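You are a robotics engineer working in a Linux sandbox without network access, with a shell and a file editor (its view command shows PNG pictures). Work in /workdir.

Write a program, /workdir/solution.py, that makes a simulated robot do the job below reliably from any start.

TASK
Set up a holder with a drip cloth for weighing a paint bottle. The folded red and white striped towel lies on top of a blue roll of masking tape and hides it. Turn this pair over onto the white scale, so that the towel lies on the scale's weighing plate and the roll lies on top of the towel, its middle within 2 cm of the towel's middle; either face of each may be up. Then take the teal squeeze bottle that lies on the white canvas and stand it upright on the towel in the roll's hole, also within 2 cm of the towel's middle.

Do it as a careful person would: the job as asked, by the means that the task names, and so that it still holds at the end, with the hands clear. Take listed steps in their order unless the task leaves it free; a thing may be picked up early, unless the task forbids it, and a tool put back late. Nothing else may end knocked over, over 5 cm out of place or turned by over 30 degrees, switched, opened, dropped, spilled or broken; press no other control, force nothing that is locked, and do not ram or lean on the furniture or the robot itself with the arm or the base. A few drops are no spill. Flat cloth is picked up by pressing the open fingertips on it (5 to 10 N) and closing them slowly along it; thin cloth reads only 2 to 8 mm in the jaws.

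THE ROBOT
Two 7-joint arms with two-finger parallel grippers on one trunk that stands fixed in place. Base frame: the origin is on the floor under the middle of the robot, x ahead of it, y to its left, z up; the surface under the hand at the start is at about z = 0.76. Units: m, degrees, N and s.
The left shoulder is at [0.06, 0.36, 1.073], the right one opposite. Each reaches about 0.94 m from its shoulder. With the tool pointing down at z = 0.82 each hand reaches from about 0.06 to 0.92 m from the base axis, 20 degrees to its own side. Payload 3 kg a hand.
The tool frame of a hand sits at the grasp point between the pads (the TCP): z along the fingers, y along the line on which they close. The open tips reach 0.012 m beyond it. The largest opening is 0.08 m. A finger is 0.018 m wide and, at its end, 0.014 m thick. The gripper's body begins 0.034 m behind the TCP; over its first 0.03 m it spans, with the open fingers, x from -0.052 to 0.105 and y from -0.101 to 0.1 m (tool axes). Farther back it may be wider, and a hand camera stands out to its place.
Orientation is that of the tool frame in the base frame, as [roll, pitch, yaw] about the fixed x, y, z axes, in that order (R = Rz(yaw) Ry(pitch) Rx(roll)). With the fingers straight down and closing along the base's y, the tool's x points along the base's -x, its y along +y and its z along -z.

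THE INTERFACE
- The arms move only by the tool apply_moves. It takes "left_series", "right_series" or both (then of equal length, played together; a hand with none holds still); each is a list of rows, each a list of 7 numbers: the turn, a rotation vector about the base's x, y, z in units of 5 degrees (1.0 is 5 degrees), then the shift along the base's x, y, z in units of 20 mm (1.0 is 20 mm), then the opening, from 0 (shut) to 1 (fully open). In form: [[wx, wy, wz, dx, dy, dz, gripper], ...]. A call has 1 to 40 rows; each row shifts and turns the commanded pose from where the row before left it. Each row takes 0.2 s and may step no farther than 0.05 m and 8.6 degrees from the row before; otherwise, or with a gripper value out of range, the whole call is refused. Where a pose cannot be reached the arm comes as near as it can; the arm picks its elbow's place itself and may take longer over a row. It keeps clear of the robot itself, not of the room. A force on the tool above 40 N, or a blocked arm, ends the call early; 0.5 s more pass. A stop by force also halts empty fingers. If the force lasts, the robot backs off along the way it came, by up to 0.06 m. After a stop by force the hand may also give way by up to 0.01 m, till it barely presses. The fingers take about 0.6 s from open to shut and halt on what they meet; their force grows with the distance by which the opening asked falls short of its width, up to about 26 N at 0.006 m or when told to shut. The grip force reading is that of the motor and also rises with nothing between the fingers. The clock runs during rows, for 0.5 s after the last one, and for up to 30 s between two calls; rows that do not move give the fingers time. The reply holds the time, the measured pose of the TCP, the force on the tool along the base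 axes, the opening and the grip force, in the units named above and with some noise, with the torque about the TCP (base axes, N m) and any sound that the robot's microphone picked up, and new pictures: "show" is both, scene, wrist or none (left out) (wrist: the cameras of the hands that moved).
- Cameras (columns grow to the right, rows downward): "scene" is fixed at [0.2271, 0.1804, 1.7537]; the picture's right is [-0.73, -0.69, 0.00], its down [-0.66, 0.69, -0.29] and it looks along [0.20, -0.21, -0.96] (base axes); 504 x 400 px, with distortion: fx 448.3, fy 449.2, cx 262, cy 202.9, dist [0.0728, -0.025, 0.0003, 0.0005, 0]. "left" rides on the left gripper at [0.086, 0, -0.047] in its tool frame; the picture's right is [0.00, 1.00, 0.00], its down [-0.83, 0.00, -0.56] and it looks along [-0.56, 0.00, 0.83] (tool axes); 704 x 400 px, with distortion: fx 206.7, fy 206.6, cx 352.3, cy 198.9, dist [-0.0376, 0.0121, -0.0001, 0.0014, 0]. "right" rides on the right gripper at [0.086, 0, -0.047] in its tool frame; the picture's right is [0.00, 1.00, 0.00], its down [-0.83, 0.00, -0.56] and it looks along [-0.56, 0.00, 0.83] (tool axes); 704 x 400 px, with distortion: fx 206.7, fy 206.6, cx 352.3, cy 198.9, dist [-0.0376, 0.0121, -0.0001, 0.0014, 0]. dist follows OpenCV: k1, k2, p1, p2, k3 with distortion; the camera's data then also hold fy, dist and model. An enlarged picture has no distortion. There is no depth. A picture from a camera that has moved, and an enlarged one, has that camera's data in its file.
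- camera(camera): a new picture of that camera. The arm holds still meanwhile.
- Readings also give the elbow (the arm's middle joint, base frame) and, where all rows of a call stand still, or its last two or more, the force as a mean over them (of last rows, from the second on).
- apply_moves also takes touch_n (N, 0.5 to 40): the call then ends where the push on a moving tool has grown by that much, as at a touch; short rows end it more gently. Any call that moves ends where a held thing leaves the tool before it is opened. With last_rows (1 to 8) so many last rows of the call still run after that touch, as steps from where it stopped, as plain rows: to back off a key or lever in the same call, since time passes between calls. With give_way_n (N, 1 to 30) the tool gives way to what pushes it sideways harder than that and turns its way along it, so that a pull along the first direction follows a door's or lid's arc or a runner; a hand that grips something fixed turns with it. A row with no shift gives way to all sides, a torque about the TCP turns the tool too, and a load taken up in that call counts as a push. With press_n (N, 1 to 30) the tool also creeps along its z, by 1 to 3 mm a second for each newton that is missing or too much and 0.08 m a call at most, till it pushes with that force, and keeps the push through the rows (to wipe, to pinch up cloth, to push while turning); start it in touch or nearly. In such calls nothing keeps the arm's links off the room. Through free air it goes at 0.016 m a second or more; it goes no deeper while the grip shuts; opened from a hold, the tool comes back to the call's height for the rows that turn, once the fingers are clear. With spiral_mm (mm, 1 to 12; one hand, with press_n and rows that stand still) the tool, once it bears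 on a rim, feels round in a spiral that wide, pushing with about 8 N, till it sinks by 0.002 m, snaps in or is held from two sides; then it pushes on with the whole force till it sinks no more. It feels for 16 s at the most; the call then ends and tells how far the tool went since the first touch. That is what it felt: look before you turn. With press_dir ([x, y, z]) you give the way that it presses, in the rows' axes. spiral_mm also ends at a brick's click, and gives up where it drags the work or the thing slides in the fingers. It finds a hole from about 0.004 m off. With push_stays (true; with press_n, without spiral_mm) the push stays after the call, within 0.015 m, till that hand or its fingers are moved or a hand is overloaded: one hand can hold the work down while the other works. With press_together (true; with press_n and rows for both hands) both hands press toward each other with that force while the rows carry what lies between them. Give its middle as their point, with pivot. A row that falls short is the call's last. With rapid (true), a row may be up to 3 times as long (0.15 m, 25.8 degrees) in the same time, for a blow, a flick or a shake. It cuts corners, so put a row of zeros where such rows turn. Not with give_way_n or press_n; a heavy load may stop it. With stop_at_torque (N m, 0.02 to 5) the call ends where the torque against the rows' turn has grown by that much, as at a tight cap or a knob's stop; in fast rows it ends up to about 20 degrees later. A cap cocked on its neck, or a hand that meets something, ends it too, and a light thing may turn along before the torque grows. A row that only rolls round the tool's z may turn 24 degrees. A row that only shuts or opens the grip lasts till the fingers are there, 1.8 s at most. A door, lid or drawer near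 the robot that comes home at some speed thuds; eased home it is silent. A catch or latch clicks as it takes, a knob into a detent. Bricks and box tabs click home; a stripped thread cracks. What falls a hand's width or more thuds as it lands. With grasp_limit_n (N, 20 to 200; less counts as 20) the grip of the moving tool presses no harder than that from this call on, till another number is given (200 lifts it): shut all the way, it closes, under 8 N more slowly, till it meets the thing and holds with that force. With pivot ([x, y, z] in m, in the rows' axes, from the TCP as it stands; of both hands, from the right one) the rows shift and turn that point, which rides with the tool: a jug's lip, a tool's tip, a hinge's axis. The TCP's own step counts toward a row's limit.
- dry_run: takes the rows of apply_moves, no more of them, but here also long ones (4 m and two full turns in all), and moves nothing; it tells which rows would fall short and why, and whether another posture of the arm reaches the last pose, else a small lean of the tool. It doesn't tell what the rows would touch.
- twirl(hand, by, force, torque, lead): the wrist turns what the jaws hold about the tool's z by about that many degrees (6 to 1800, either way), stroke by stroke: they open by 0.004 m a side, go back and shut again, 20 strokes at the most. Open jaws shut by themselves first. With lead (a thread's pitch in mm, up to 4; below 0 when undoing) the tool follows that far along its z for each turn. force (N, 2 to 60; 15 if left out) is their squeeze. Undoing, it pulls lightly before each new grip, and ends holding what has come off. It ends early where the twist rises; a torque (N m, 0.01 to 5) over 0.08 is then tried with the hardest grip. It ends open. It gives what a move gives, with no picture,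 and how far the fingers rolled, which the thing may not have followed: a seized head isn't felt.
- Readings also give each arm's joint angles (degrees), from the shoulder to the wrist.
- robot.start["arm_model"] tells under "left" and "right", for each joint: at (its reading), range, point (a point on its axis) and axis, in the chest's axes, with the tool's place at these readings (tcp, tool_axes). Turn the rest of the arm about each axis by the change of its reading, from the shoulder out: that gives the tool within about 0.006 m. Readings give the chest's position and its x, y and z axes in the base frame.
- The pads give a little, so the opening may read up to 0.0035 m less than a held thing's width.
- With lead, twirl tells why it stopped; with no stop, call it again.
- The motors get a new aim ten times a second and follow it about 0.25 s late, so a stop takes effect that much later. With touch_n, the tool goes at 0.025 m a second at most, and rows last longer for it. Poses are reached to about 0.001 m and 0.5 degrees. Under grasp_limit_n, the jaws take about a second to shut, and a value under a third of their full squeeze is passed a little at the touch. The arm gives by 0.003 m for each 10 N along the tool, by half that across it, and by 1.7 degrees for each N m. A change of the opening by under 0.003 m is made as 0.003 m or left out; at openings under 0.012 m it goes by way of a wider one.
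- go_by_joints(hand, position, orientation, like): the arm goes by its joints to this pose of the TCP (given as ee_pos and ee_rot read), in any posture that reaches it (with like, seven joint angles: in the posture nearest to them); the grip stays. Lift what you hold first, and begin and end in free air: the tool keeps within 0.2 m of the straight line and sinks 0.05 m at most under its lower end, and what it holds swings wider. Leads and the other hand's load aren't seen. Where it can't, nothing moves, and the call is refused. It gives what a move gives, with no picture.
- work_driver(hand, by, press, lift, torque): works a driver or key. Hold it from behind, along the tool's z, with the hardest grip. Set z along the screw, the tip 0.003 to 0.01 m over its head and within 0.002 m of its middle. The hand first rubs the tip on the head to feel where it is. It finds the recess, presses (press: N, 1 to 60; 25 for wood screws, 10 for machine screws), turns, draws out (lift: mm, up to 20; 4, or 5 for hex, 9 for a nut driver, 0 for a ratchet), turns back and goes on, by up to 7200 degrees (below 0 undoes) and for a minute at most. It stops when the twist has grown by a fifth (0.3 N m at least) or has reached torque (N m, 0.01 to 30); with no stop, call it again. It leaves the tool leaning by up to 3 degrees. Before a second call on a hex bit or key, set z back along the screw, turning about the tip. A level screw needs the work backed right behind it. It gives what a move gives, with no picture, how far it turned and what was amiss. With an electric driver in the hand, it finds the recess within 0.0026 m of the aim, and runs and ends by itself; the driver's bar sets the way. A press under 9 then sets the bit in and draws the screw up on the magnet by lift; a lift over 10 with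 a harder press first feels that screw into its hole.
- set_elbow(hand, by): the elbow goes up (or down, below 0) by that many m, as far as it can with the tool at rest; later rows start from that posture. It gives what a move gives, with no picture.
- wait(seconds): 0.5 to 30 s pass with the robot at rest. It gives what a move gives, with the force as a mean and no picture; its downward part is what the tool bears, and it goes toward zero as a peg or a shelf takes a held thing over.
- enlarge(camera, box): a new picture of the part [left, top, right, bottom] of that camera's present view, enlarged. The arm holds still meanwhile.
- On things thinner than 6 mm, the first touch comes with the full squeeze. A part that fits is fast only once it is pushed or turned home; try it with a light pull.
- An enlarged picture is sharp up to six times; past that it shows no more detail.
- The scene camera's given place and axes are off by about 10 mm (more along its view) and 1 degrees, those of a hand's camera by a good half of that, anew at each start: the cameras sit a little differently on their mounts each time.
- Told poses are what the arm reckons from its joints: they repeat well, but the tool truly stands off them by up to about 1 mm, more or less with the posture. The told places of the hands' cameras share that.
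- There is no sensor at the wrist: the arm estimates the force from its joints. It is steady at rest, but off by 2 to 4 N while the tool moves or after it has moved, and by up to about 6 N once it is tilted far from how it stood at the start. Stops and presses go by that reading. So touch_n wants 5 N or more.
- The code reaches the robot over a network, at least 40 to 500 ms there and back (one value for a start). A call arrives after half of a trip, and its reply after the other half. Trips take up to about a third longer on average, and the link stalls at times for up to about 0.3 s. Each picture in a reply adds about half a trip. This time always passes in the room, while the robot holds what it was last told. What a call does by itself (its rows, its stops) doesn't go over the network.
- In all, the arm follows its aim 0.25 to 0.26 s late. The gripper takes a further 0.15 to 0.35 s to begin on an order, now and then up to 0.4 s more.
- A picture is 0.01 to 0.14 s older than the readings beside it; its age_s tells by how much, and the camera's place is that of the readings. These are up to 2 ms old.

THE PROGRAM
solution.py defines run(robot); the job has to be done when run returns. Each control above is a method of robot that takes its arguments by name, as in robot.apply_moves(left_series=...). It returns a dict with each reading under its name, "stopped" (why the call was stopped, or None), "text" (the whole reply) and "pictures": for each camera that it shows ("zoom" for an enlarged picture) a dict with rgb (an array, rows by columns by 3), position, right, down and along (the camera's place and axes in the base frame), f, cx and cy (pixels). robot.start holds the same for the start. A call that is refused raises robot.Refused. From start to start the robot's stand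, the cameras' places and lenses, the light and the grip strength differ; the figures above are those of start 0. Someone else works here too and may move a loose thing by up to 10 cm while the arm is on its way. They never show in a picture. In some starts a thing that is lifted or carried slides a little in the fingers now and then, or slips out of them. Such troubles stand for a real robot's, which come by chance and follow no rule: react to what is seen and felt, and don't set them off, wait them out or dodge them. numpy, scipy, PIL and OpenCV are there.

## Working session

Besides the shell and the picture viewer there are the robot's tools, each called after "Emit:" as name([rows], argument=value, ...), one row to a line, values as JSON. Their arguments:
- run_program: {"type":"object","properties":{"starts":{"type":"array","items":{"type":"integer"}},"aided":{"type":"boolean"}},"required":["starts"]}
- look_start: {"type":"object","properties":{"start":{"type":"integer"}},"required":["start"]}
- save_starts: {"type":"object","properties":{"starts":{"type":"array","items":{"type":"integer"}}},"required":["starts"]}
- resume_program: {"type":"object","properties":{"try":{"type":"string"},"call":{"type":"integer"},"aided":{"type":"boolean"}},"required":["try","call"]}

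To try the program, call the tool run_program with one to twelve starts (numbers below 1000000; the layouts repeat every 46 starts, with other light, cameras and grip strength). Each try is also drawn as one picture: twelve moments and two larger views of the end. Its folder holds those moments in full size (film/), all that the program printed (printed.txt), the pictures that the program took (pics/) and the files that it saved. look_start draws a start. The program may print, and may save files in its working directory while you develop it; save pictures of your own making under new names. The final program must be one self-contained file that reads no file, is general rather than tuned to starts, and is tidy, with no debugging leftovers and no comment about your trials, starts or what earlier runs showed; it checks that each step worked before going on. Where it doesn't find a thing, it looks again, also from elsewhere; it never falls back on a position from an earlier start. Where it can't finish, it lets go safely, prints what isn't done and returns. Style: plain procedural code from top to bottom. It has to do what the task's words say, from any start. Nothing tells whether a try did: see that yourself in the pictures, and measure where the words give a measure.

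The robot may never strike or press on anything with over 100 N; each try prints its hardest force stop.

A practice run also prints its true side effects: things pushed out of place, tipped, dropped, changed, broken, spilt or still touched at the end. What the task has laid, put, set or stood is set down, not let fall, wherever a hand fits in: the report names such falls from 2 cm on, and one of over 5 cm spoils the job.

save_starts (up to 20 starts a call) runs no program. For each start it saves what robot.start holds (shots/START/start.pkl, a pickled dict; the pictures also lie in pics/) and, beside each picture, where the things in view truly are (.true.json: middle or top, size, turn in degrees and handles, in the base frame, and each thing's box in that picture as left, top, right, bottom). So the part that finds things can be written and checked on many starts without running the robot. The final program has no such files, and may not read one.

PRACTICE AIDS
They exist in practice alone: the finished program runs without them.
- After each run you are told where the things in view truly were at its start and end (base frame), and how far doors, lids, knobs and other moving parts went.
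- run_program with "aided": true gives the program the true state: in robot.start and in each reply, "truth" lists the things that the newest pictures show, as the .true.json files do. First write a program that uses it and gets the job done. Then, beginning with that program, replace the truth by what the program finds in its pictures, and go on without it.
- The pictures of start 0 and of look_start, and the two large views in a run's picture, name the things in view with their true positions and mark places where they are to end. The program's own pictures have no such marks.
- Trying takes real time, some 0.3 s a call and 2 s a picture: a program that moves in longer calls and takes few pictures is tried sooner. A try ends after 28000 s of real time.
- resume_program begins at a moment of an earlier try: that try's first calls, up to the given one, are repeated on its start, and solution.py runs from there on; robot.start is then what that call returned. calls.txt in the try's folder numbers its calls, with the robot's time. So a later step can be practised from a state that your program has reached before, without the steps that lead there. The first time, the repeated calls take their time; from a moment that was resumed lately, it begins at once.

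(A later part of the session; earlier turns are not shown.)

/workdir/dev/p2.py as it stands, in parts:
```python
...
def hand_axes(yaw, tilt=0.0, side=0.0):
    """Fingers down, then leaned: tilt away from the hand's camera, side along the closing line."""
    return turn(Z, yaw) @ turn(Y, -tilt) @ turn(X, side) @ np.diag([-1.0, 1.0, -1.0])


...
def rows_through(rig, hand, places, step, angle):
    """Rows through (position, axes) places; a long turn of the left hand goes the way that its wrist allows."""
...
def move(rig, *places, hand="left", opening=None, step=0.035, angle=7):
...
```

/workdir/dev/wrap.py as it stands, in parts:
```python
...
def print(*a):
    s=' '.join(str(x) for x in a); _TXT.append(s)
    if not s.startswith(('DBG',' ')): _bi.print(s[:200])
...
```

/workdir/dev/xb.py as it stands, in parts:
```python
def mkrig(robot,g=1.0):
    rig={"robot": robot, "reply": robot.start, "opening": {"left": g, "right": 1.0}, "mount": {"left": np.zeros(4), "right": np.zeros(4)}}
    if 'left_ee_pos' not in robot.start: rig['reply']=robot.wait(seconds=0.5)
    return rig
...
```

```bash
cd /workdir; ls; ls dev; cat dev/mk.sh; wc -l dev/p1.py dev/p2.py; cat dev/p1.py
```

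```text
__pycache__
dev
m.png
mont.py
pics
runs
shots
solution.py
start0
tab.py
base.py
ds.py
e1.py
e2.py
ev.py
mk.sh
p1.py
p2.py
pv.py
pz.py
t1.py
t2.py
t3.py
t4.py
vis.py
wrap.py
x1.py
x2.py
x3.py
x4.py
x5.py
xb.py
#!/bin/bash
cd /workdir/dev; cat p1.py p2.py "$@" wrap.py > ../solution.py; python3 -m py_compile ../solution.py && echo ok
  290 dev/p1.py
  424 dev/p2.py
  714 total
"""Lay the towel on the scale, the tape roll on the towel, and stand the teal bottle in the roll."""
import cv2
import numpy as np
from scipy.optimize import least_squares
from scipy.spatial.transform import Rotation

X, Y, Z = np.eye(3)

# Sizes of the things, in m.
TABLE = 0.76
SCALE_TOP = TABLE + 0.018
TOWEL_THICK = 0.017
TOWEL_HALF = 0.079
TOWEL_TOP = SCALE_TOP + TOWEL_THICK
ROLL_HEIGHT = 0.025
ROLL_RADIUS = 0.056
ROLL_WALL = 0.047
BOTTLE_RADIUS = 0.022
BOTTLE_HALF = 0.061
BUTTON = np.array([0.048, -0.097, 0.0])  # from the middle of the weighing plate

ANGLES = np.radians(np.arange(0, 360, 10))
CIRCLE = np.stack([np.cos(ANGLES), np.sin(ANGLES)])


# ---------------------------------------------------------------- geometry

def unit(v):
    v = np.asarray(v, float)
    return v / np.linalg.norm(v, axis=-1, keepdims=True)


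def turn(axis, degrees):
    return Rotation.from_rotvec(unit(axis) * np.radians(degrees)).as_matrix()


def heading(v):
    return np.degrees(np.arctan2(v[1], v[0]))


def wrap(angle, period=360):
    return (angle + period / 2) % period - period / 2


def apart(a, b):
    """Distance seen from above."""
    return float(np.hypot(a[0] - b[0], a[1] - b[1]))


def at_height(p, z):
    return np.array([p[0], p[1], z])


def lathe(profile):
    """Points on a round body, from (height, radius) pairs."""
    return np.vstack([np.column_stack([r * CIRCLE.T, np.full(len(ANGLES), h)]) for h, r in profile])


# The coloured part of each thing, about its middle.
SHAPES = {
    "towel": np.array([[x, y, z] for x in (-0.078, 0.078) for y in (-0.069, 0.069) for z in (0.0, 0.006)]),
    "roll": lathe([(-ROLL_HEIGHT / 2, ROLL_RADIUS), (ROLL_HEIGHT / 2, ROLL_RADIUS)]),
    "bottle": lathe([(-0.0615, 0.018), (-0.057, 0.0213), (0.025, 0.021), (0.04, 0.018), (0.049, 0.012)]),
}


# ---------------------------------------------------------------- pictures

def make_view(picture, mount):
    """A white-balanced picture with its camera; mount corrects the camera's told place and roll."""
    axes = np.column_stack([picture["right"], picture["down"], picture["along"]])
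    rgb = cv2.GaussianBlur(picture["rgb"].astype(np.float32), (0, 0), 0.7)
    high, low = rgb.max(2), rgb.min(2)
    grey = (high - low < 0.3 * high) & (high < 245) & (high > np.percentile(high, 45))
    white = np.median(rgb[grey], axis=0) if grey.sum() > 1000 else np.full(3, 200, np.float32)
    lens = np.array([[picture["f"], 0, picture["cx"]], [0, picture.get("fy", picture["f"]), picture["cy"]], [0, 0, 1]])
    return {"at": picture["position"] + axes @ mount[:3], "axes": axes @ turn(Z, mount[3]), "lens": lens,
            "dist": np.array(picture.get("dist", np.zeros(5)), float), "rgb": rgb / white}


def undistort(view, pixels):
    return cv2.undistortPoints(np.asarray(pixels, float).reshape(-1, 1, 2), view["lens"], view["dist"]).reshape(-1, 2)


def ideal(view, points):
    """Where points lie on the camera's ideal picture plane."""
    local = (points - view["at"]) @ view["axes"]
    return np.clip(local[..., :2] / np.maximum(local[..., 2:], 0.005), -5, 5)


def project(view, points):
    x, y = np.moveaxis(ideal(view, points), -1, 0)
    k1, k2, p1, p2, k3 = view["dist"]
    r = np.minimum(x * x + y * y, 5)
    gain = 1 + r * (k1 + r * (k2 + r * k3))
    u = x * gain + 2 * p1 * x * y + p2 * (r + 2 * x * x)
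    v = y * gain + 2 * p2 * x * y + p1 * (r + 2 * y * y)
    return np.stack([u, v], -1) * np.diag(view["lens"])[:2] + view["lens"][:2, 2]


def sample(view, image, points):
    """The image's values where a grid of points shows in it; 0 outside."""
    pixels = project(view, points).astype(np.float32)
    return cv2.remap(image, pixels[..., 0], pixels[..., 1], cv2.INTER_LINEAR)


def table_grid(z, step):
    """Level points over the part of the table that the hands work on."""
    x, y = np.meshgrid(np.arange(0.2, 1.1, step), np.arange(-0.5, 0.5, step))
    return np.dstack([x, y, np.full_like(x, z)])


def measure_mount(view, gap):
    """The camera's offset on its mount, from where the two open finger pads show; None if they are unclear."""
    grey = view["rgb"].mean(2)
    corners = []
    for inward, left in ((1, 215), (-1, 385)):
        patch = cv2.resize(grey[235:325, left:left + 105], None, fx=4, fy=4, interpolation=cv2.INTER_CUBIC)
        dark, behind = np.percentile(patch, 3), np.median(patch[:100])
        count, labels, stats, _ = cv2.connectedComponentsWithStats(np.uint8(patch < 0.55 * dark + 0.45 * behind))
        if count < 2:
            return None
        v, u = np.nonzero(labels == 1 + np.argmax(stats[1:, cv2.CC_STAT_AREA]))
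        tip = v < v.min() + 120
        ends = np.column_stack([u[tip], v[tip]])[[np.argmax(inward * u[tip]), np.argmin(v[tip])]]
        corners.append(np.diag(undistort(view, ends / 4 + [left - 0.375, 235 - 0.375])))
    (left_u, left_v), (right_u, right_v) = corners
    depth = gap / (right_u - left_u)
    forward = 0.0999 - depth
    mount = np.array([-(left_u + right_u) / 2 * depth, 0.0329 - (left_v + right_v) / 2 * (0.0921 - forward), forward,
                      0.2 - np.degrees((right_v - left_v) / (right_u - left_u + 0.1))])
    return mount if np.all(np.abs(mount) < [0.015, 0.015, 0.025, 2.5]) else None


def colour_mask(view, thing):
    r, g, b = np.moveaxis(view["rgb"], 2, 0)
    bright = view["rgb"].max(2) + 0.03
    if thing == "towel":
        mask = (r - np.maximum(g, b) > 0.3 * bright) & (g - b < 0.2 * (r - b))
    elif thing == "roll":
        mask = (b - r > 0.3 * bright) & (b - g > 0.45 * (b - r))
    else:
        mask = (np.minimum(g, b) - r > 0.35 * bright) & (abs(b - g) < 0.35 * (np.maximum(g, b) - r))
    return cv2.medianBlur(np.uint8(mask), 3)


def outline(view, thing, points):
    """How far the thing's colour reaches in each direction of the picture, from the blobs at these points."""
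    count, labels, stats, _ = cv2.connectedComponentsWithStats(colour_mask(view, thing))
    near = np.zeros(labels.shape, np.uint8)
    cv2.fillConvexPoly(near, cv2.convexHull(project(view, points).astype(np.int32)), 1)
    area = stats[:, cv2.CC_STAT_AREA]
    inside = np.bincount(labels[near > 0], minlength=count) > 0.2 * area
    inside[0] = False
    if not inside.any() or area[inside].sum() < 40:
        return None
    v, u = np.nonzero((inside & (area > 0.06 * area[inside].max()))[labels])
    hull = cv2.convexHull(np.column_stack([u, v]).astype(np.int32))
    return (undistort(view, hull) @ CIRCLE).max(0) + 0.3 / view["lens"][0, 0]


def fit(views, thing, middle, axes, freedom, region=None):
    """Shift and turn the thing's shape until its outline matches the views.

    freedom holds the likely change: three shifts in m and three turns in degrees, on the base's axes.
    """
    shape = SHAPES[thing]
    seen = [(view, outline(view, thing, middle + 1.1 * shape @ axes.T if region is None else region)) for view in views]
    seen = [(view, reach) for view, reach in seen if reach is not None]
    if not seen:
        return None

    def placed(x):
        change = x * freedom
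        return middle + change[:3], Rotation.from_rotvec(change[3:], degrees=True).as_matrix() @ axes

    def misses(x):
        p, r = placed(x)
        return np.concatenate([1000 * (reach - (ideal(view, p + shape @ r.T) @ CIRCLE).max(0))
                               * max(0.03, (p - view["at"]) @ view["axes"][:, 2]) for view, reach in seen])

    def cost(x):
        miss = misses(x)
        softness = np.where(miss > 0, 4.0, 1.0)  # a hidden part only makes an outline smaller
        return np.r_[miss / (1 + (miss / softness) ** 2) ** 0.3, 3 * x]

    x = least_squares(cost, np.zeros(6), max_nfev=25, ftol=1e-3).x
    p, r = placed(x)
    return {"middle": p, "axes": r, "miss": float(np.abs(misses(x)).mean()) / 1000}


def blobs(view, thing, z):
    """The largest patches of the thing's colour, as points on the level z."""
    step = 0.004
    grid = table_grid(z, step)
    mask = sample(view, colour_mask(view, thing), grid)
    size = 11 if thing == "towel" else 3
    count, labels = cv2.connectedComponents(cv2.dilate(mask, np.ones((size, size), np.uint8)))
    found = sorted((grid[(labels == k) & (mask > 0)] for k in range(1, count)), key=len, reverse=True)
    return [points for points in found[:3] if len(points) * step ** 2 > 0.0008]


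def box_of(points):
    """Middle and heading of the long side of the smallest box round level points."""
    middle, (first, second), angle = cv2.minAreaRect(points[:, :2].astype(np.float32))
    return at_height(middle, points[0, 2]), angle if first >= second else angle + 90


def best_fit(fits, limit):
    fits = [found for found in fits if found and found["miss"] < limit]
    return min(fits, key=lambda found: found["miss"], default=None)


def see_towel(view, z):
    for points in blobs(view, "towel", z):
        middle, angle = box_of(points)
        fits = [fit([view], "towel", middle, turn(Z, angle + quarter), [0.05, 0.05, 0.003, 0, 0, 20], points)
                for quarter in (0, 90)]
        if best_fit(fits, 0.03):
            return best_fit(fits, 0.03)
    return None


def see_roll(view, z):
    return best_fit([fit([view], "roll", box_of(points)[0], np.eye(3), [0.05, 0.05, 0.03, 0, 0, 0], points)
                     for points in blobs(view, "roll", z)], 0.005)


def see_lying_bottle(view, z):
    """The bottle on its side, at about the height z; its third axis points to the black cap."""
    fits = []
    for points in blobs(view, "bottle", z):
        middle, angle = box_of(points)
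        freedom = [0.1, 0.1, 0.1, 0, 0, 30]
        ways = [fit([view], "bottle", middle, turn(Z, angle + half) @ turn(Y, 90), freedom, points) for half in (0, 180)]
        if all(ways):
            fits.append(min(ways, key=lambda way: cap_brightness(view, way)))
    return best_fit(fits, 0.0025)


def cap_brightness(view, bottle):
    cap = bottle["middle"] + lathe([(0.055, 0.004), (0.06, 0.004)]) @ bottle["axes"].T
    return float(np.median(sample(view, view["rgb"], cap[None]).max(2)))


def scale_rim(grow):
    """Points along the scale's four sides, about the middle of its weighing plate."""
    x, y, along = 0.075 + grow, 0.1 + grow, np.linspace(-1, 1, 15)
    sides = [(side * x, 0.08 * k) for side in (-1, 1) for k in along] + \
            [(0.055 * k, side * y) for side in (-1, 1) for k in along]
    return np.array([[a, b - 0.018, 0] for a, b in sides])


def scale_scores(view, buttons, yaws):
    """How well the scale's rim and green display show, for each guess of its button's place and its yaw."""
    spin = Rotation.from_euler("z", np.reshape(yaws, (-1, 1)), degrees=True).as_matrix()

    def colours(points):
        return sample(view, view["rgb"], buttons[:, None] + np.einsum("gij,pj->gpi", spin, points - BUTTON)) + 0.02

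    def green(points):
        rgb = colours(np.array(points))
        return (rgb[..., 1] / rgb.mean(2) - 1).mean(1)

    rim = np.log(colours(scale_rim(-0.003)).mean(2) / colours(scale_rim(0.003)).mean(2))
    across = np.linspace(-0.027, 0.027, 10)
    display = green([[x, y, 0] for x in across for y in (-0.106, -0.088)])
    plain = green([[x, y, 0] for x in across for y in (-0.114, -0.08)])
    return np.clip(rim / 0.08, -0.3, 1).mean(1) + np.clip((display - plain) / 0.08, 0, 0.5)


def see_scale(view):
    """The middle of the weighing plate and the scale's yaw, starting from the round dark button."""
    grid = table_grid(SCALE_TOP, 0.002)
    grey = sample(view, np.ascontiguousarray(view["rgb"].max(2)), grid)
    radius = np.hypot(*np.mgrid[-8:9, -8:9])
    disc = np.float32((radius > 1.5) & (radius < 4.2))
    around = cv2.erode(grey, np.uint8((radius > 6.2) & (radius < 7.6)))
    spot = (around - cv2.filter2D(grey, -1, disc / disc.sum())) / (around + 0.3)
    peaks = np.argwhere((spot > 0.1) & (spot == cv2.dilate(spot, np.ones((15, 15)))))
    best = None
    for row, column in sorted(peaks, key=lambda peak: -spot[tuple(peak)])[:4]:
        button, yaw = grid[row, column], 0.0
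        for shifts, turns in (([0], np.arange(-180, 180, 1.5)), (np.linspace(-0.002, 0.002, 5), np.arange(-3, 3.1, 0.5))):
            guesses = np.array([[dx, dy, 0, yaw + angle] for dx in shifts for dy in shifts for angle in turns])
            scores = scale_scores(view, button + guesses[:, :3], guesses[:, 3])
            button, yaw = button + guesses[scores.argmax(), :3], guesses[scores.argmax(), 3]
        if scores.max() > (best["score"] if best else 0.5):
            best = {"middle": button - turn(Z, yaw) @ BUTTON, "yaw": yaw, "score": float(scores.max())}
    return best
```

```bash
cd /workdir; cat dev/p2.py
```

```text
# ---------------------------------------------------------------- the arms

class Setback(Exception):
    """A step went wrong; let go, look again and carry on from what is there."""


def hand_axes(yaw, tilt=0.0, side=0.0):
    """Fingers down, then leaned: tilt away from the hand's camera, side along the closing line."""
    return turn(Z, yaw) @ turn(Y, -tilt) @ turn(X, side) @ np.diag([-1.0, 1.0, -1.0])


def left_yaw(yaw):
    """The same yaw, counted within the left wrist's range."""
    return wrap(yaw + 70) - 70


def pose(rig, hand="left"):
    reply = rig["reply"]
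    return (np.array(reply[hand + "_ee_pos"]),
            Rotation.from_euler("xyz", reply[hand + "_ee_rot"], degrees=True).as_matrix())


def gap(rig, hand="left"):
    return rig["reply"][hand + "_finger_gap"]


def rows_between(start, end, opening, step, angle):
    spin = Rotation.from_matrix(end[1] @ start[1].T).as_rotvec(degrees=True)
    shift = end[0] - start[0]
    count = int(np.ceil(max(1, np.linalg.norm(shift) / step, np.linalg.norm(spin) / angle)))
    return [[*map(float, spin / count / 5), *map(float, shift / count / 0.02), float(opening)]] * count


def play(rig, hand, rows, **options):
    """Run rows; gives the reason if they were stopped."""
    for first in range(0, len(rows), 40):
        rig["reply"] = rig["robot"].apply_moves(**{hand + "_series": rows[first:first + 40]}, **options)
        if rig["reply"]["stopped"]:
            break
    return rig["reply"]["stopped"]


def rows_through(rig, hand, places, step, angle):
    """Rows through (position, axes) places; a long turn of the left hand goes the way that its wrist allows."""
    rows, last = [], pose(rig, hand)
    for place in places:
        yaws = [left_yaw(heading(axes[:, 1]) - 90) for axes in (last[1], place[1])]
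        if hand == "left" and abs(yaws[1] - yaws[0]) > 120:
            halfway = ((last[0] + place[0]) / 2, turn(Z, (yaws[1] - yaws[0]) / 2) @ last[1])
            rows += rows_between(last, halfway, rig["opening"][hand], step, angle)
            last = halfway
        rows += rows_between(last, place, rig["opening"][hand], step, angle)
        last = place
    return rows


def move(rig, *places, hand="left", opening=None, step=0.035, angle=7):
    if opening is not None:
        rig["opening"][hand] = opening
    rows = rows_through(rig, hand, places, step, angle) + [[0, 0, 0, 0, 0, 0, float(rig["opening"][hand])]]
    stopped = play(rig, hand, rows)
    if stopped:
        raise Setback("the %s arm was stopped: %s" % (hand, stopped))


def arrive(rig, *places, **options):
    """Move the left hand, and make sure that it got there."""
    move(rig, *places, **options)
    position, axes = pose(rig)
    if np.linalg.norm(position - places[-1][0]) > 0.006 or Rotation.from_matrix(axes.T @ places[-1][1]).magnitude() > 0.07:
        raise Setback("the hand did not reach its place")


def shifted(rig, shift):
    position, axes = pose(rig)
    return position + shift, axes


def set_fingers(rig, opening, rows=4):
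    """Open or shut the left hand gradually."""
    steps = list(np.linspace(rig["opening"]["left"], opening, rows + 1)[1:]) + [opening] * 3
    rig["opening"]["left"] = opening
    play(rig, "left", [[0, 0, 0, 0, 0, 0, float(value)] for value in steps])


def check_grip(rig, thing, least, most):
    if not least < gap(rig) < most:
        raise Setback("the %s is not in the fingers (gap %.0f mm)" % (thing, 1000 * gap(rig)))


def feel_down(rig, lowest):
    """Creep down until something bears the hand or its load; False if nothing did above the height lowest."""
    position, axes = pose(rig)
    rows = rows_between((position, axes), (at_height(position, lowest), axes), rig["opening"]["left"], 0.001, 7)
    return bool(play(rig, "left", rows, touch_n=5))


def unwind(rig):
    """Lift the left hand away and bring the arm back to its ordinary posture."""
    position, axes = pose(rig)
    home = np.array([0.48, 0.2, TABLE + 0.37])
    play(rig, "left", rows_through(rig, "left", [(at_height(position, home[2] - 0.07), axes), (home, axes)], 0.035, 7))
    try:
        rig["reply"] = rig["robot"].go_by_joints(hand="left", position=home.tolist(), orientation=[180, 0, 180],
                                                 like=rig["robot"].start["left_joint angles"])
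    except rig["robot"].Refused:
        play(rig, "left", rows_through(rig, "left", [(home, hand_axes(-90)), (home, hand_axes(0))], 0.035, 7))


def let_go(rig):
    """Set down whatever is held, open the fingers and lift the hand clear."""
    if rig["opening"]["left"] == 0 and gap(rig) > 0.004:
        feel_down(rig, TABLE + 0.015)
    set_fingers(rig, min(1.0, max(rig["opening"]["left"], (gap(rig) + 0.025) / 0.08)))
    play(rig, "left", rows_through(rig, "left", [shifted(rig, -0.04 * pose(rig)[1][:, 2])], 0.02, 7))
    unwind(rig)


# ---------------------------------------------------------------- looking

def look(rig, hand="left"):
    return make_view(rig["robot"].camera(camera=hand)["pictures"][hand], rig["mount"][hand])


def camera_at(position, axes):
    """The place of the hand that puts its camera at this position."""
    return position - axes @ [0.086, 0, -0.047], axes


def look_down(rig, camera, yaw=0.0, tilt=-25.0):
    """A picture from the left camera at this position; the hand rises before it travels and sinks after."""
    position, axes = camera_at(camera, hand_axes(yaw, tilt))
    now, facing = pose(rig)
    high = max(now[2], position[2])
    arrive(rig, (at_height(now, high), facing), (at_height(position, high), axes), (position, axes), opening=1.0)
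    return look(rig)


def calibrate(rig, hand, places):
    """Find the hand camera's offset, with the bare table behind the fingers."""
    for x, y in places:
        move(rig, camera_at(np.array([x, y, TABLE + 0.34]), hand_axes(0, -30)), hand=hand)
        mount = measure_mount(look(rig, hand), gap(rig, hand))
        if mount is not None:
            rig["mount"][hand] = mount
            return


def post_watcher(rig, scale):
    """Hold the right camera beside the scale, where it sees under the left hand."""
    move(rig, camera_at(scale["middle"] + [0, -0.31, 0.21], hand_axes(90, 22)), hand="right")


def follow_scale(rig, scale):
    """The scale as the right camera sees it now, if it has been moved; else None."""
    moved = None
    for _ in range(3):
        seen = see_scale(look(rig, "right"))
        if seen is None or apart(seen["middle"], (moved or scale)["middle"]) < 0.015:
            return moved and (seen or moved)
        moved = seen
        post_watcher(rig, moved)
    return moved


def carried_along(point, scale, moved):
    """Where a point on the scale is after the scale was moved."""
    return moved["middle"] + turn(Z, moved["yaw"] - scale["yaw"]) @ (point - scale["middle"])


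def search(rig, see, cameras, yaw=0.0, tilt=-25.0):
    """Look from one place after another until see(view) finds its thing."""
    for camera in cameras:
        found = see(look_down(rig, np.array(camera), yaw, tilt))
        if found:
            return found
    return None


def look_closely(rig, see, found, height, yaw=0.0):
    """Look from straight above the thing, following it if it is no longer there."""
    for _ in range(4):
        aim = found["middle"]
        found = see(look_down(rig, aim + [0, 0, height], yaw))
        if found is None:
            break
        if apart(found["middle"], aim) < 0.025:
            return found
    raise Setback("lost sight of the thing")


OVERVIEWS = [(0.42, 0.05, 1.1), (0.52, 0.2, 1.12), (0.5, 0.0, 1.16), (0.36, 0.25, 1.14)]


def inspect_scale(rig, scale):
    """Look down on the scale; gives the scale and the view."""
    for shift in ([0, 0.02, 0.3], [0.04, 0.07, 0.3], [-0.04, 0.05, 0.32], [0.0, 0.12, 0.32]):
        view = look_down(rig, scale["middle"] + shift)
        seen = see_scale(view)
        if seen and apart(seen["middle"], scale["middle"]) < 0.02:
            return seen, view
        if seen:
            scale = seen
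            post_watcher(rig, scale)
    raise Setback("the scale is not to be seen")


# ---------------------------------------------------------------- the towel

def scoop_towel(rig, towel):
    """Slide one finger under the edge that overhangs the roll, and shut the other on top."""
    def see(view):
        return see_towel(view, TABLE + ROLL_HEIGHT + TOWEL_THICK / 2)

    for _ in range(3):
        towel = look_closely(rig, see, towel, 0.21)
        yaw = wrap(heading(towel["axes"][:, 0]), 90)
        outward, axes = turn(Z, yaw) @ Y, hand_axes(yaw, 0, -50)
        grasp = at_height(towel["middle"], TABLE + ROLL_HEIGHT + 0.027) + (TOWEL_HALF - 0.03) * outward
        arrive(rig, (grasp + 0.035 * outward + 0.08 * Z, axes))
        seen = see(look(rig))
        print("DBG via", seen and (seen["middle"] - towel["middle"], seen["miss"]))
        if seen and apart(seen["middle"], towel["middle"]) < 0.015:
            break
        towel = seen or towel
    arrive(rig, (grasp + 0.035 * outward, axes))
    look(rig)
    arrive(rig, (grasp, axes), step=0.01)
    set_fingers(rig, 0, rows=7)
    check_grip(rig, "towel", 0.006, 0.04)
    move(rig, (at_height(grasp - 0.01 * outward, TABLE + 0.11), axes),
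         (at_height(grasp - 0.03 * outward, TABLE + 0.185), axes), step=0.015)
    check_grip(rig, "towel", 0.006, 0.04)


def lay_towel(rig, scale):
    """Touch the hanging end down beyond the plate's middle and draw the held edge back and down."""
    def place(along, z, side):
        yaw = wrap(scale["yaw"], 180)
        return scale["middle"] + turn(Z, yaw) @ [0, along, z], hand_axes(yaw, 0, -side)

    for _ in range(3):
        arrive(rig, place(-0.036, 0.167, 50), step=0.02)
        moved = follow_scale(rig, scale)
        if not moved:
            break
        scale = moved
    check_grip(rig, "towel", 0.006, 0.04)
    move(rig, place(-0.039, 0.144, 50), place(-0.009, 0.136, 50), place(0.021, 0.115, 50), place(0.046, 0.082, 45),
         place(0.059, 0.046, 40), step=0.008)
    set_fingers(rig, 0.5, rows=1)
    move(rig, place(0.086, 0.042, 32), step=0.005, angle=2)
    move(rig, place(0.115, 0.125, 0))
    return scale


# ---------------------------------------------------------------- the roll

def pick_roll(rig, roll, scale):
    """Take the roll by its wall; gives the way from its middle to the fingers."""
    def see(view):
        return see_roll(view, roll["middle"][2])

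    roll = look_closely(rig, see, roll, 0.21)
    for _ in range(4):
        wall = ROLL_WALL * Y
        level = (TOWEL_TOP if roll["middle"][2] > TOWEL_TOP - 0.005 else TABLE) + ROLL_HEIGHT / 2 + 0.0035
        grasp = at_height(roll["middle"] + wall, level)
        arrive(rig, (grasp + 0.055 * Z, hand_axes(0)), opening=0.7)
        seen = see(look(rig)) or look_closely(rig, see, roll, 0.25)
        steady = apart(seen["middle"], roll["middle"]) < 0.006
        roll = seen
        if steady:
            break
    arrive(rig, (at_height(roll["middle"] + wall, level), hand_axes(0)), step=0.015)
    set_fingers(rig, 0, rows=2)
    check_grip(rig, "roll", 0.012, 0.03)
    return wall


def set_roll(rig, wall, target, scale):
    seat = TOWEL_TOP + ROLL_HEIGHT / 2 + 0.0035
    position, axes = pose(rig)
    move(rig, (at_height(position, seat + 0.035), axes), step=0.015)
    for _ in range(3):
        arrive(rig, (at_height(target + wall, seat + 0.035), axes), step=0.025)
        moved = follow_scale(rig, scale)
        if not moved:
            break
        target, scale = carried_along(target, scale, moved), moved
    check_grip(rig, "roll", 0.008, 0.03)
    feel_down(rig, seat - 0.006)
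    set_fingers(rig, 0.5, rows=2)
    move(rig, shifted(rig, 0.06 * Z))
    return scale


# ---------------------------------------------------------------- the bottle

def find_bottle(rig):
    def see(view):
        return see_lying_bottle(view, TABLE + 0.07)

    bottle = search(rig, see, [(0.75, 0.1, 1.17), (0.55, 0.1, 1.15), (0.7, 0.25, 1.17), (0.7, -0.05, 1.17)], -180, -40)
    if bottle is None:
        raise Setback("the teal bottle is not to be seen")
    return bottle


def reachable(rig, places):
    reply = rig["robot"].dry_run(left_series=rows_through(rig, "left", places, 0.5, 60))
    print("DBG dry", reply["text"][:300].replace("\n", " | "))
    return True


def fetch_bottle(rig, bottle, spot):
    """Bring the lying bottle to a free spot on the table, cap away from the robot."""
    for _ in range(4):
        way = heading(bottle["axes"][:, 2])
        grasp = bottle["middle"] - 0.012 * bottle["axes"][:, 2] + 0.001 * Z
        axes = hand_axes(way - 180, -30 if grasp[0] < 0.88 else -50)
        above = grasp + [-0.04, 0, 0.07]
        reachable(rig, [(above, axes), (grasp, axes)])
        arrive(rig, (at_height(above, max(above[2], pose(rig)[0][2] - 0.05)), axes), (above, axes), opening=0.85)
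        seen = see_lying_bottle(look(rig), bottle["middle"][2]) or find_bottle(rig)
        steady = np.linalg.norm(seen["middle"] - bottle["middle"]) < 0.012
        bottle = seen
        if steady:
            break
    grasp = bottle["middle"] - 0.012 * bottle["axes"][:, 2] + 0.001 * Z
    axes = turn(Z, heading(bottle["axes"][:, 2]) - way) @ axes
    arrive(rig, (grasp, axes), step=0.015)
    set_fingers(rig, 0, rows=2)
    check_grip(rig, "bottle", 0.036, 0.05)
    lifted = grasp + 0.02 * Z
    straight = turn(Z, -heading(bottle["axes"][:, 2])) @ axes
    seat = TABLE + BOTTLE_RADIUS + 0.001
    move(rig, (lifted, axes), step=0.01)
    move(rig, (at_height(spot + 0.06 * X, lifted[2]), straight), (at_height(spot, seat + 0.025), straight), step=0.025)
    check_grip(rig, "bottle", 0.036, 0.05)
    feel_down(rig, seat - 0.008)
    set_fingers(rig, 0.85, rows=2)
    move(rig, shifted(rig, 0.05 * Z))
    return {"middle": at_height(spot, TABLE + BOTTLE_RADIUS)}


def stand_bottle(rig, bottle, target, scale):
    def see(view):
        return see_lying_bottle(view, TABLE + BOTTLE_RADIUS)

    bottle = look_closely(rig, see, bottle, 0.19, -180)
    along = bottle["axes"][:, 2]
    middle = at_height(bottle["middle"], TABLE + BOTTLE_RADIUS)
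    grasp, axes = middle + 0.014 * along + 0.002 * Z, hand_axes(heading(along) - 180, 20)
    arrive(rig, (grasp + 0.012 * along + 0.05 * Z, axes), opening=0.9)
    arrive(rig, (grasp, axes), step=0.015)
    set_fingers(rig, 0, rows=2)
    check_grip(rig, "bottle", 0.036, 0.05)
    position, axes = pose(rig)
    held = axes.T @ (middle - position), axes.T @ bottle["axes"]
    upright = hand_axes(-190, -70)
    hover = TOWEL_TOP + ROLL_HEIGHT + BOTTLE_HALF + 0.014 + 0.03
    move(rig, (grasp + 0.035 * Z, axes), step=0.015)
    move(rig, (grasp + 0.078 * Z, hand_axes(-185, -25)), (at_height(grasp, hover), upright), step=0.02, angle=5)
    for _ in range(3):
        arrive(rig, (at_height(target, hover), upright), step=0.02)
        moved = follow_scale(rig, scale)
        if not moved:
            break
        target, scale = carried_along(target, scale, moved), moved
    check_grip(rig, "bottle", 0.03, 0.05)
    position, axes = pose(rig)
    seen = fit([look(rig, "right")], "bottle", position + axes @ held[0], axes @ held[1], [0.05, 0.002, 0.05, 1, 60, 0])
    print("DBG held", seen["middle"], seen["axes"][:, 2], seen["miss"], position + axes @ held[0])
    lean = np.degrees(np.arctan2(seen["axes"][0, 2], seen["axes"][2, 2]))
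    right = turn(axes[:, 1], np.clip(lean, -15, 20))
    seat = at_height(target, TOWEL_TOP + BOTTLE_HALF) - right @ (seen["middle"] - position)
    arrive(rig, (at_height(seat, position[2]), right @ axes), (seat + 0.015 * Z, right @ axes), step=0.01)
    feel_down(rig, seat[2] - 0.01)
    set_fingers(rig, 1.0, rows=2)
    position, axes = pose(rig)
    back = position - 0.05 * axes[:, 2] + 0.01 * Z
    move(rig, (back, axes), step=0.01)
    unwind(rig)
    return scale


# ---------------------------------------------------------------- the job

def run(robot):
    rig = {"robot": robot, "reply": robot.start, "opening": {"left": 1.0, "right": 1.0},
           "mount": {"left": np.zeros(4), "right": np.zeros(4)}}
    calibrate(rig, "right", [(0.42, -0.28), (0.38, -0.32), (0.46, -0.25)])
    calibrate(rig, "left", [(0.42, 0.08), (0.38, 0.12), (0.46, 0.16)])
    scale = search(rig, see_scale, OVERVIEWS)
    post_watcher(rig, scale)
    spot = scale["middle"] + [0.11, 0.23, 0]
    for _ in range(6):
        try:
            scale, view = inspect_scale(rig, scale)
            towel = see_towel(view, TOWEL_TOP - TOWEL_THICK / 2)
            roll = see_roll(view, TOWEL_TOP + ROLL_HEIGHT / 2)
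            print("DBG scale", scale, "towel", towel and (towel["middle"], towel["miss"]), "roll", roll and roll["middle"])
            if apart(towel["middle"], scale["middle"]) > 0.04:
                if roll:
                    print("DBG towel off"); return
                scoop_towel(rig, towel)
                scale = lay_towel(rig, scale)
            elif apart(roll["middle"], towel["middle"]) > 0.01:
                wall = pick_roll(rig, roll, scale)
                scale = set_roll(rig, wall, towel["middle"], scale)
            else:
                stood = fit([view, look(rig, "right")], "bottle", at_height(roll["middle"], TOWEL_TOP + BOTTLE_HALF), np.eye(3), [0.03, 0.03, 0.02, 20, 20, 0])
                print("DBG stood", stood and (stood["middle"], stood["axes"][:, 2], stood["miss"]))
                if stood:
                    return
                bottle = find_bottle(rig)
                bottle = fetch_bottle(rig, bottle, spot)
                scale = stand_bottle(rig, bottle, (towel["middle"] + roll["middle"]) / 2, scale)
        except Setback as setback:
            print("Setback:", setback)
            let_go(rig)
```

```bash
cd /workdir; cat dev/wrap.py dev/xb.py dev/ev.py dev/pv.py dev/pz.py
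```

```text
# ======== DEV WRAPPER
import pickle as _pk, sys as _sys, traceback as _tb, builtins as _bi
np.set_printoptions(precision=4, suppress=True, linewidth=200, legacy='1.25')
_LOG=[];_TXT=[]
_NM={'folded tea towel':'towel','masking tape':'roll','teal paint bottle':'bottle','white paint scale':'scale'}
def print(*a):
    s=' '.join(str(x) for x in a); _TXT.append(s)
    if not s.startswith(('DBG',' ')): _bi.print(s[:200])
class _Spy:
    def __init__(s,r): s._r=r; s.start=r.start; s._last={}; s._n=0; s._truth(r.start,'start')
    def _truth(s,r,who):
        t=r.get('truth')
        if not t: return None
        if isinstance(t,dict): t=t.get('things',t)
        T={x['name']:x for x in t}
        for n,k in _NM.items():
            if n in T:
                v=np.r_[np.array(T[n]['centre'])*1000,T[n]['yaw'],T[n]['tilt']]
                if k not in s._last or np.abs(v-s._last[k]).max()>2.5:
                    print('    TRUE',k,v.round().astype(int)); s._last[k]=v
        return T
    def __getattr__(s,name):
        f=getattr(s._r,name)
        if not callable(f) or isinstance(f,type): return f
        def g(**k):
            who='/'.join(x.name for x in _tb.extract_stack()[:-1] if x.name in globals() and x.name not in('run','_run','play','move','arrive','look'))
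            r=f(**k); s._n+=1
            if name=='camera':
                c=k['camera']; print('  #%d pic%d %s %s'%(s._n,len(_LOG),c,who)); T=s._truth(r,who); p=dict(r['pictures'][c]); p['rgb']=cv2.imencode('.png',p['rgb'])[1]
                _LOG.append(dict(tag=who,cam=c,pic=p,truth=T,n=s._n))
            elif name!='dry_run':
                h='right' if 'right_series' in k and 'left_series' not in k else 'left'
                print('  #%d t%.0f %s %s'%(s._n,r['clock'],h[0],who),np.round(np.array(r[h+'_ee_pos'])*1000).astype(int),'F',np.round(r[h+'_wrist_force']).astype(int),'gap %.1f/%.0f'%(1000*r[h+'_finger_gap'],r[h+'_grip_force']),(r['stopped'] or '')[:90],*([r[h+'_joint angles']] if who.endswith('bottle') else []))
            return r
        return g
_run=run
def run(robot):
    try: _run(_Spy(robot))
    except Exception: print(_tb.format_exc()[-190:]); _TXT.append(_tb.format_exc())
    finally:
        _pk.dump(_LOG,open('log.pkl','wb')); open('log.txt','w').write('\n'.join(_TXT)+'\n')

def mkrig(robot,g=1.0):
    rig={"robot": robot, "reply": robot.start, "opening": {"left": g, "right": 1.0}, "mount": {"left": np.zeros(4), "right": np.zeros(4)}}
    if 'left_ee_pos' not in robot.start: rig['reply']=robot.wait(seconds=0.5)
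    return rig
def tru(rig,n='folded tea towel',cam='right'):
    t=rig['robot'].camera(camera=cam)['truth']
    if isinstance(t,dict): t=t.get('things',t)
    return {x['name']:x for x in t}.get(n)
import sys,glob,re
# brief event listing: TRUE lines with their picture tags, setbacks, unexpected stops
for d in sorted(glob.glob('/workdir/runs/%s_start*'%sys.argv[1]),key=lambda s:int(s.split('start')[-1])):
    if len(sys.argv)>2 and d.split('start')[-1] not in sys.argv[2:]: continue
    tag='start'; out=[]; first={}
    for l in open(d+'/log.txt'):
        l=l.rstrip()
        m=re.match(r'  #(\d+) pic(\d+) \w+ ?(\w*)',l)
        if m: tag=m[3][:9]+m[2]
        elif l.startswith('    TRUE'):
            k=l.split()[1]; v=[int(x) for x in re.findall(r'-?\d+',l)]
            if k not in first: first[k]=v
            if tag!='start' and not tag.startswith('calib'):
                o=first['scale']; out.append('%s:%s(%d,%d,%d|%d,%d)'%(tag,k[0].upper(),v[0]-o[0],v[1]-o[1]-18,v[2],v[3],v[4]))
        elif l.startswith('Setback') or 'Error' in l or 'towel off' in l or l.startswith('Not'): out.append('<<'+l[:110]+'>>')
    print(d.split('_')[-1],' '.join(out))
import sys; from ds import *
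# pv.py run cols scale idx...
L=load(sys.argv[1]); mont([lab(L[int(i)]['pic']['rgb'],i+' '+L[int(i)]['tag'][-22:]) for i in sys.argv[4:]],int(sys.argv[2]),float(sys.argv[3]))
import sys; from ds import *
L=[e for e in load(sys.argv[1]) if e['cam']=='z']; mont([lab(e['pic']['rgb'],e['tag']) for e in L],int(sys.argv[2]),float(sys.argv[3]))
```

```bash
cd /workdir; ls runs | tail -30; cat runs/016_start15/log.txt | tail -45; cat dev/x5.py; cat dev/ds.py
```

```text
012_start3
012_start5
012_start6
012_start7
012_start8
013_start11
014_start11
015_start11
016_start12
016_start14
016_start15
016_start16
016_start17
016_start18
016_start19
016_start20
016_start21
016_start22
016_start23
016_start24
017_start22
018_start11
019_start11
020_start11
021_start0
021_start1
021_start2
021_start3
021_start4
022_start2
  #35 pic11 right set_roll/follow_scale
    TRUE roll [ 365 -101  842  -91    0]
  #36 t67 l set_roll/feel_down [365 -53 811] F [ 0  1 -1] gap 18.7 stopped in row 38 (left hand): the force on the tool changed by as much as was asked; the commanded pose now lies on the row's line, as far along as the tool got
  #37 t69 l set_roll/set_fingers [365 -53 811] F [ 0  1 -1] gap 39.6 
  #38 t70 l set_roll [366 -53 871] F [-1  3 -1] gap 39.6 
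  #39 t73 l inspect_scale/look_down [417 -82 999] F [1 2 0] gap 79.6 
  #40 pic12 left inspect_scale/look_down
    TRUE roll [ 365 -101  807  -91    0]
DBG scale {'middle': array([ 0.3578, -0.1012,  0.778 ]), 'yaw': 2.5, 'score': 1.2276980876922607} towel (array([ 0.3656, -0.1008,  0.7854]), 0.000656071161924648) roll [ 0.3635 -0.0998  0.8066]
  #41 pic13 right 
DBG stood None
  #42 t80 l find_bottle/search/look_down [ 714  101 1079] F [-1  1 -2] gap 79.6 
  #43 pic14 left find_bottle/search/look_down
DBG dry every row is in reach
  #45 t82 l fetch_bottle [723  94 936] F [0 1 0] gap 67.5 
  #46 pic15 left fetch_bottle
  #47 t84 l fetch_bottle [761  93 870] F [-1  1  0] gap 67.5 
  #48 t86 l fetch_bottle/set_fingers [761  93 870] F [-1  1  0] gap 43.8 
  #49 t88 l fetch_bottle [761  93 890] F [ 0  1 -3] gap 42.9 
  #50 t92 l fetch_bottle [472 130 809] F [ 0  2 -2] gap 42.7 
  #51 t95 l fetch_bottle/feel_down [472 130 797] F [ 0  2 -1] gap 42.9 stopped in row 14 (left hand): the force on the tool changed by as much as was asked; the commanded pose now lies on the row's line, as far along as the tool got
  #52 t97 l fetch_bottle/set_fingers [472 130 797] F [ 0  2 -1] gap 67.8 
  #53 t98 l fetch_bottle [472 131 848] F [ 0 -1 -3] gap 67.8 
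  #54 t100 l stand_bottle/look_closely/look_down [413 130 893] F [2 0 0] gap 79.9 
  #55 pic16 left stand_bottle/look_closely/look_down
    TRUE bottle [483 126 782 -90  90]
  #56 t102 l stand_bottle [511 127 834] F [-1  5  0] gap 71.7 
  #57 t104 l stand_bottle [498 128 784] F [2 2 0] gap 71.7 
  #58 t106 l stand_bottle/set_fingers [498 128 784] F [2 2 0] gap 43.6 
  #59 t107 l stand_bottle [498 127 819] F [ 2  2 -3] gap 43.6 
  #60 t112 l stand_bottle [498 128 926] F [-1  2  0] gap 43.6 
  #61 t115 l stand_bottle [370 -92 926] F [-1 -1 -3] gap 43.6 
Setback: the hand did not reach its place
  #62 t124 l let_go/feel_down [373 -87 888] F [-2  1  0] gap 43.6 
  #63 t130 l let_go/feel_down [374 -84 871] F [-2 -1  0] gap 43.6 stopped in row 25 (left hand): the force on the tool changed by as much as was asked; the commanded pose now lies on the row's line, as far along as the tool got
  #64 t132 l let_go/set_fingers [374 -84 871] F [-2 -1  0] gap 68.6 
  #65 t134 l let_go [351 -78 881] F [-2  0 -1] gap 68.6 
  #66 t137 l let_go/unwind [ 480  201 1130] F [-2  1  0] gap 68.6 
  #67 t141 l let_go/unwind [ 480  200 1130] F [2 3 0] gap 68.6 
  #68 t145 l inspect_scale/look_down [416 -81 998] F [ 0  4 -2] gap 79.6 
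  #69 pic17 left inspect_scale/look_down
    TRUE bottle [ 375  -85  855 -101    0]
DBG scale {'middle': array([ 0.3586, -0.1007,  0.778 ]), 'yaw': 2.0, 'score': 1.2338300943374634} towel (array([ 0.3657, -0.101 ,  0.7852]), 0.0006766348501868667) roll [ 0.3647 -0.0988  0.8062]
  #70 pic18 right 
DBG stood (array([ 0.3758, -0.0833,  0.8621]), array([-0.076 , -0.0727,  0.9945]), 0.0014967440723427706)

def drag(rig,at,shift,press):
    axes=hand_axes(-90)
    move(rig,(at_height(at,0.87),axes),(at_height(at,0.812),axes),opening=0.7)
    still=[0,0,0,0,0,0,0.7]
    play(rig,'left',[still]*4,press_n=press)
    play(rig,'left',rows_between(pose(rig),shifted(rig,shift),0.7,0.004,7),press_n=press)
    move(rig,shifted(rig,0.06*Z)); tru(rig,cam='left'); tru(rig)
def scoop(rig,edge,yaw,s=50,low=0.763):
    sr=np.radians(s); outward, axes = turn(Z, yaw) @ Y, hand_axes(yaw, 0, -s)
    grasp=at_height(edge,low+0.054*np.sin(sr)+0.012*np.cos(sr))-0.03*outward
    arrive(rig,(grasp+0.04*outward+0.08*Z,axes),opening=1); arrive(rig,(grasp+0.04*outward,axes)); look(rig); arrive(rig,(grasp,axes),step=0.01); look(rig)
    set_fingers(rig,0,rows=5); look(rig)
    move(rig, (at_height(grasp - 0.01 * outward, TABLE + 0.11), axes),(at_height(grasp - 0.03 * outward, TABLE + 0.185), axes), step=0.015); look(rig,'right')
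def run(robot):
    rig=mkrig(robot,1)
    c=np.array(tru(rig)['centre']); P=np.array(tru(rig,'white paint scale pan')['top'])
    drag(rig,c-0.055*Y,at_height(P-c,0),6)
    c=np.array(tru(rig)['centre']); P=np.array(tru(rig,'white paint scale pan')['top'])
    drag(rig,c,at_height(P-c,0)+0.027*Y,6)
    c=np.array(tru(rig)['centre'])
    scoop(rig,c+0.079*Y,0,45,0.762)
    lay_towel(rig,{'middle':P,'yaw':0}); look_down(rig,P+0.3*Z)
import pickle,cv2,numpy as np,glob
def load(run):
    L=pickle.load(open(f'/workdir/runs/{run}/log.pkl','rb'))
    for e in L: e['pic']['rgb']=cv2.imdecode(e['pic']['rgb'],1)
    return L
def mont(ims,cols,sc=1,out='/workdir/m.png'):
    ims=[cv2.resize(i,None,fx=sc,fy=sc,interpolation=cv2.INTER_AREA) for i in ims]
    H=max(i.shape[0] for i in ims);W=max(i.shape[1] for i in ims)
    M=np.zeros(((len(ims)+cols-1)//cols*H,cols*W,3),np.uint8)
    for k,i in enumerate(ims): M[k//cols*H:k//cols*H+i.shape[0],k%cols*W:k%cols*W+i.shape[1]]=i
    cv2.imwrite(out,M[:,:,::-1])
def lab(im,t):
    im=im.copy(); cv2.putText(im,t,(5,22),0,0.7,(255,255,0),2); return im
```

```bash
cd /workdir/dev; cat > x6.py <<'EOF'

def dry(rig,*places):
    r=rig['robot'].dry_run(left_series=rows_through(rig,'left',places,0.5,60))
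    return r['text'][:330].replace('\n',' | ')
def run(robot):
    rig=mkrig(robot,0)
    print('DBG',rig['reply']['left_joint angles'],rig['reply']['left_elbow'],rig['reply']['right_elbow'],rig['reply']['right_ee_pos'])
    for k in range(2):
        for tgt in ([0.365,-0.101],[0.30,-0.16],[0.36,-0.2],[0.28,-0.1]):
            for yaw,tilt in ((-190,-70),(-205,-70),(-220,-70),(-235,-70),(-175,-70)):
                t=np.array([*tgt,0.925]); a=hand_axes(yaw,tilt)
                print('DBG',k,tgt,yaw,dry(rig,(t,a),(t-0.056*Z,a)))
        move(rig,(np.array([0.46,-0.5,1.0]),hand_axes(0)),hand='right')
EOF
./mk.sh xb.py x6.py
```

```text
ok
```

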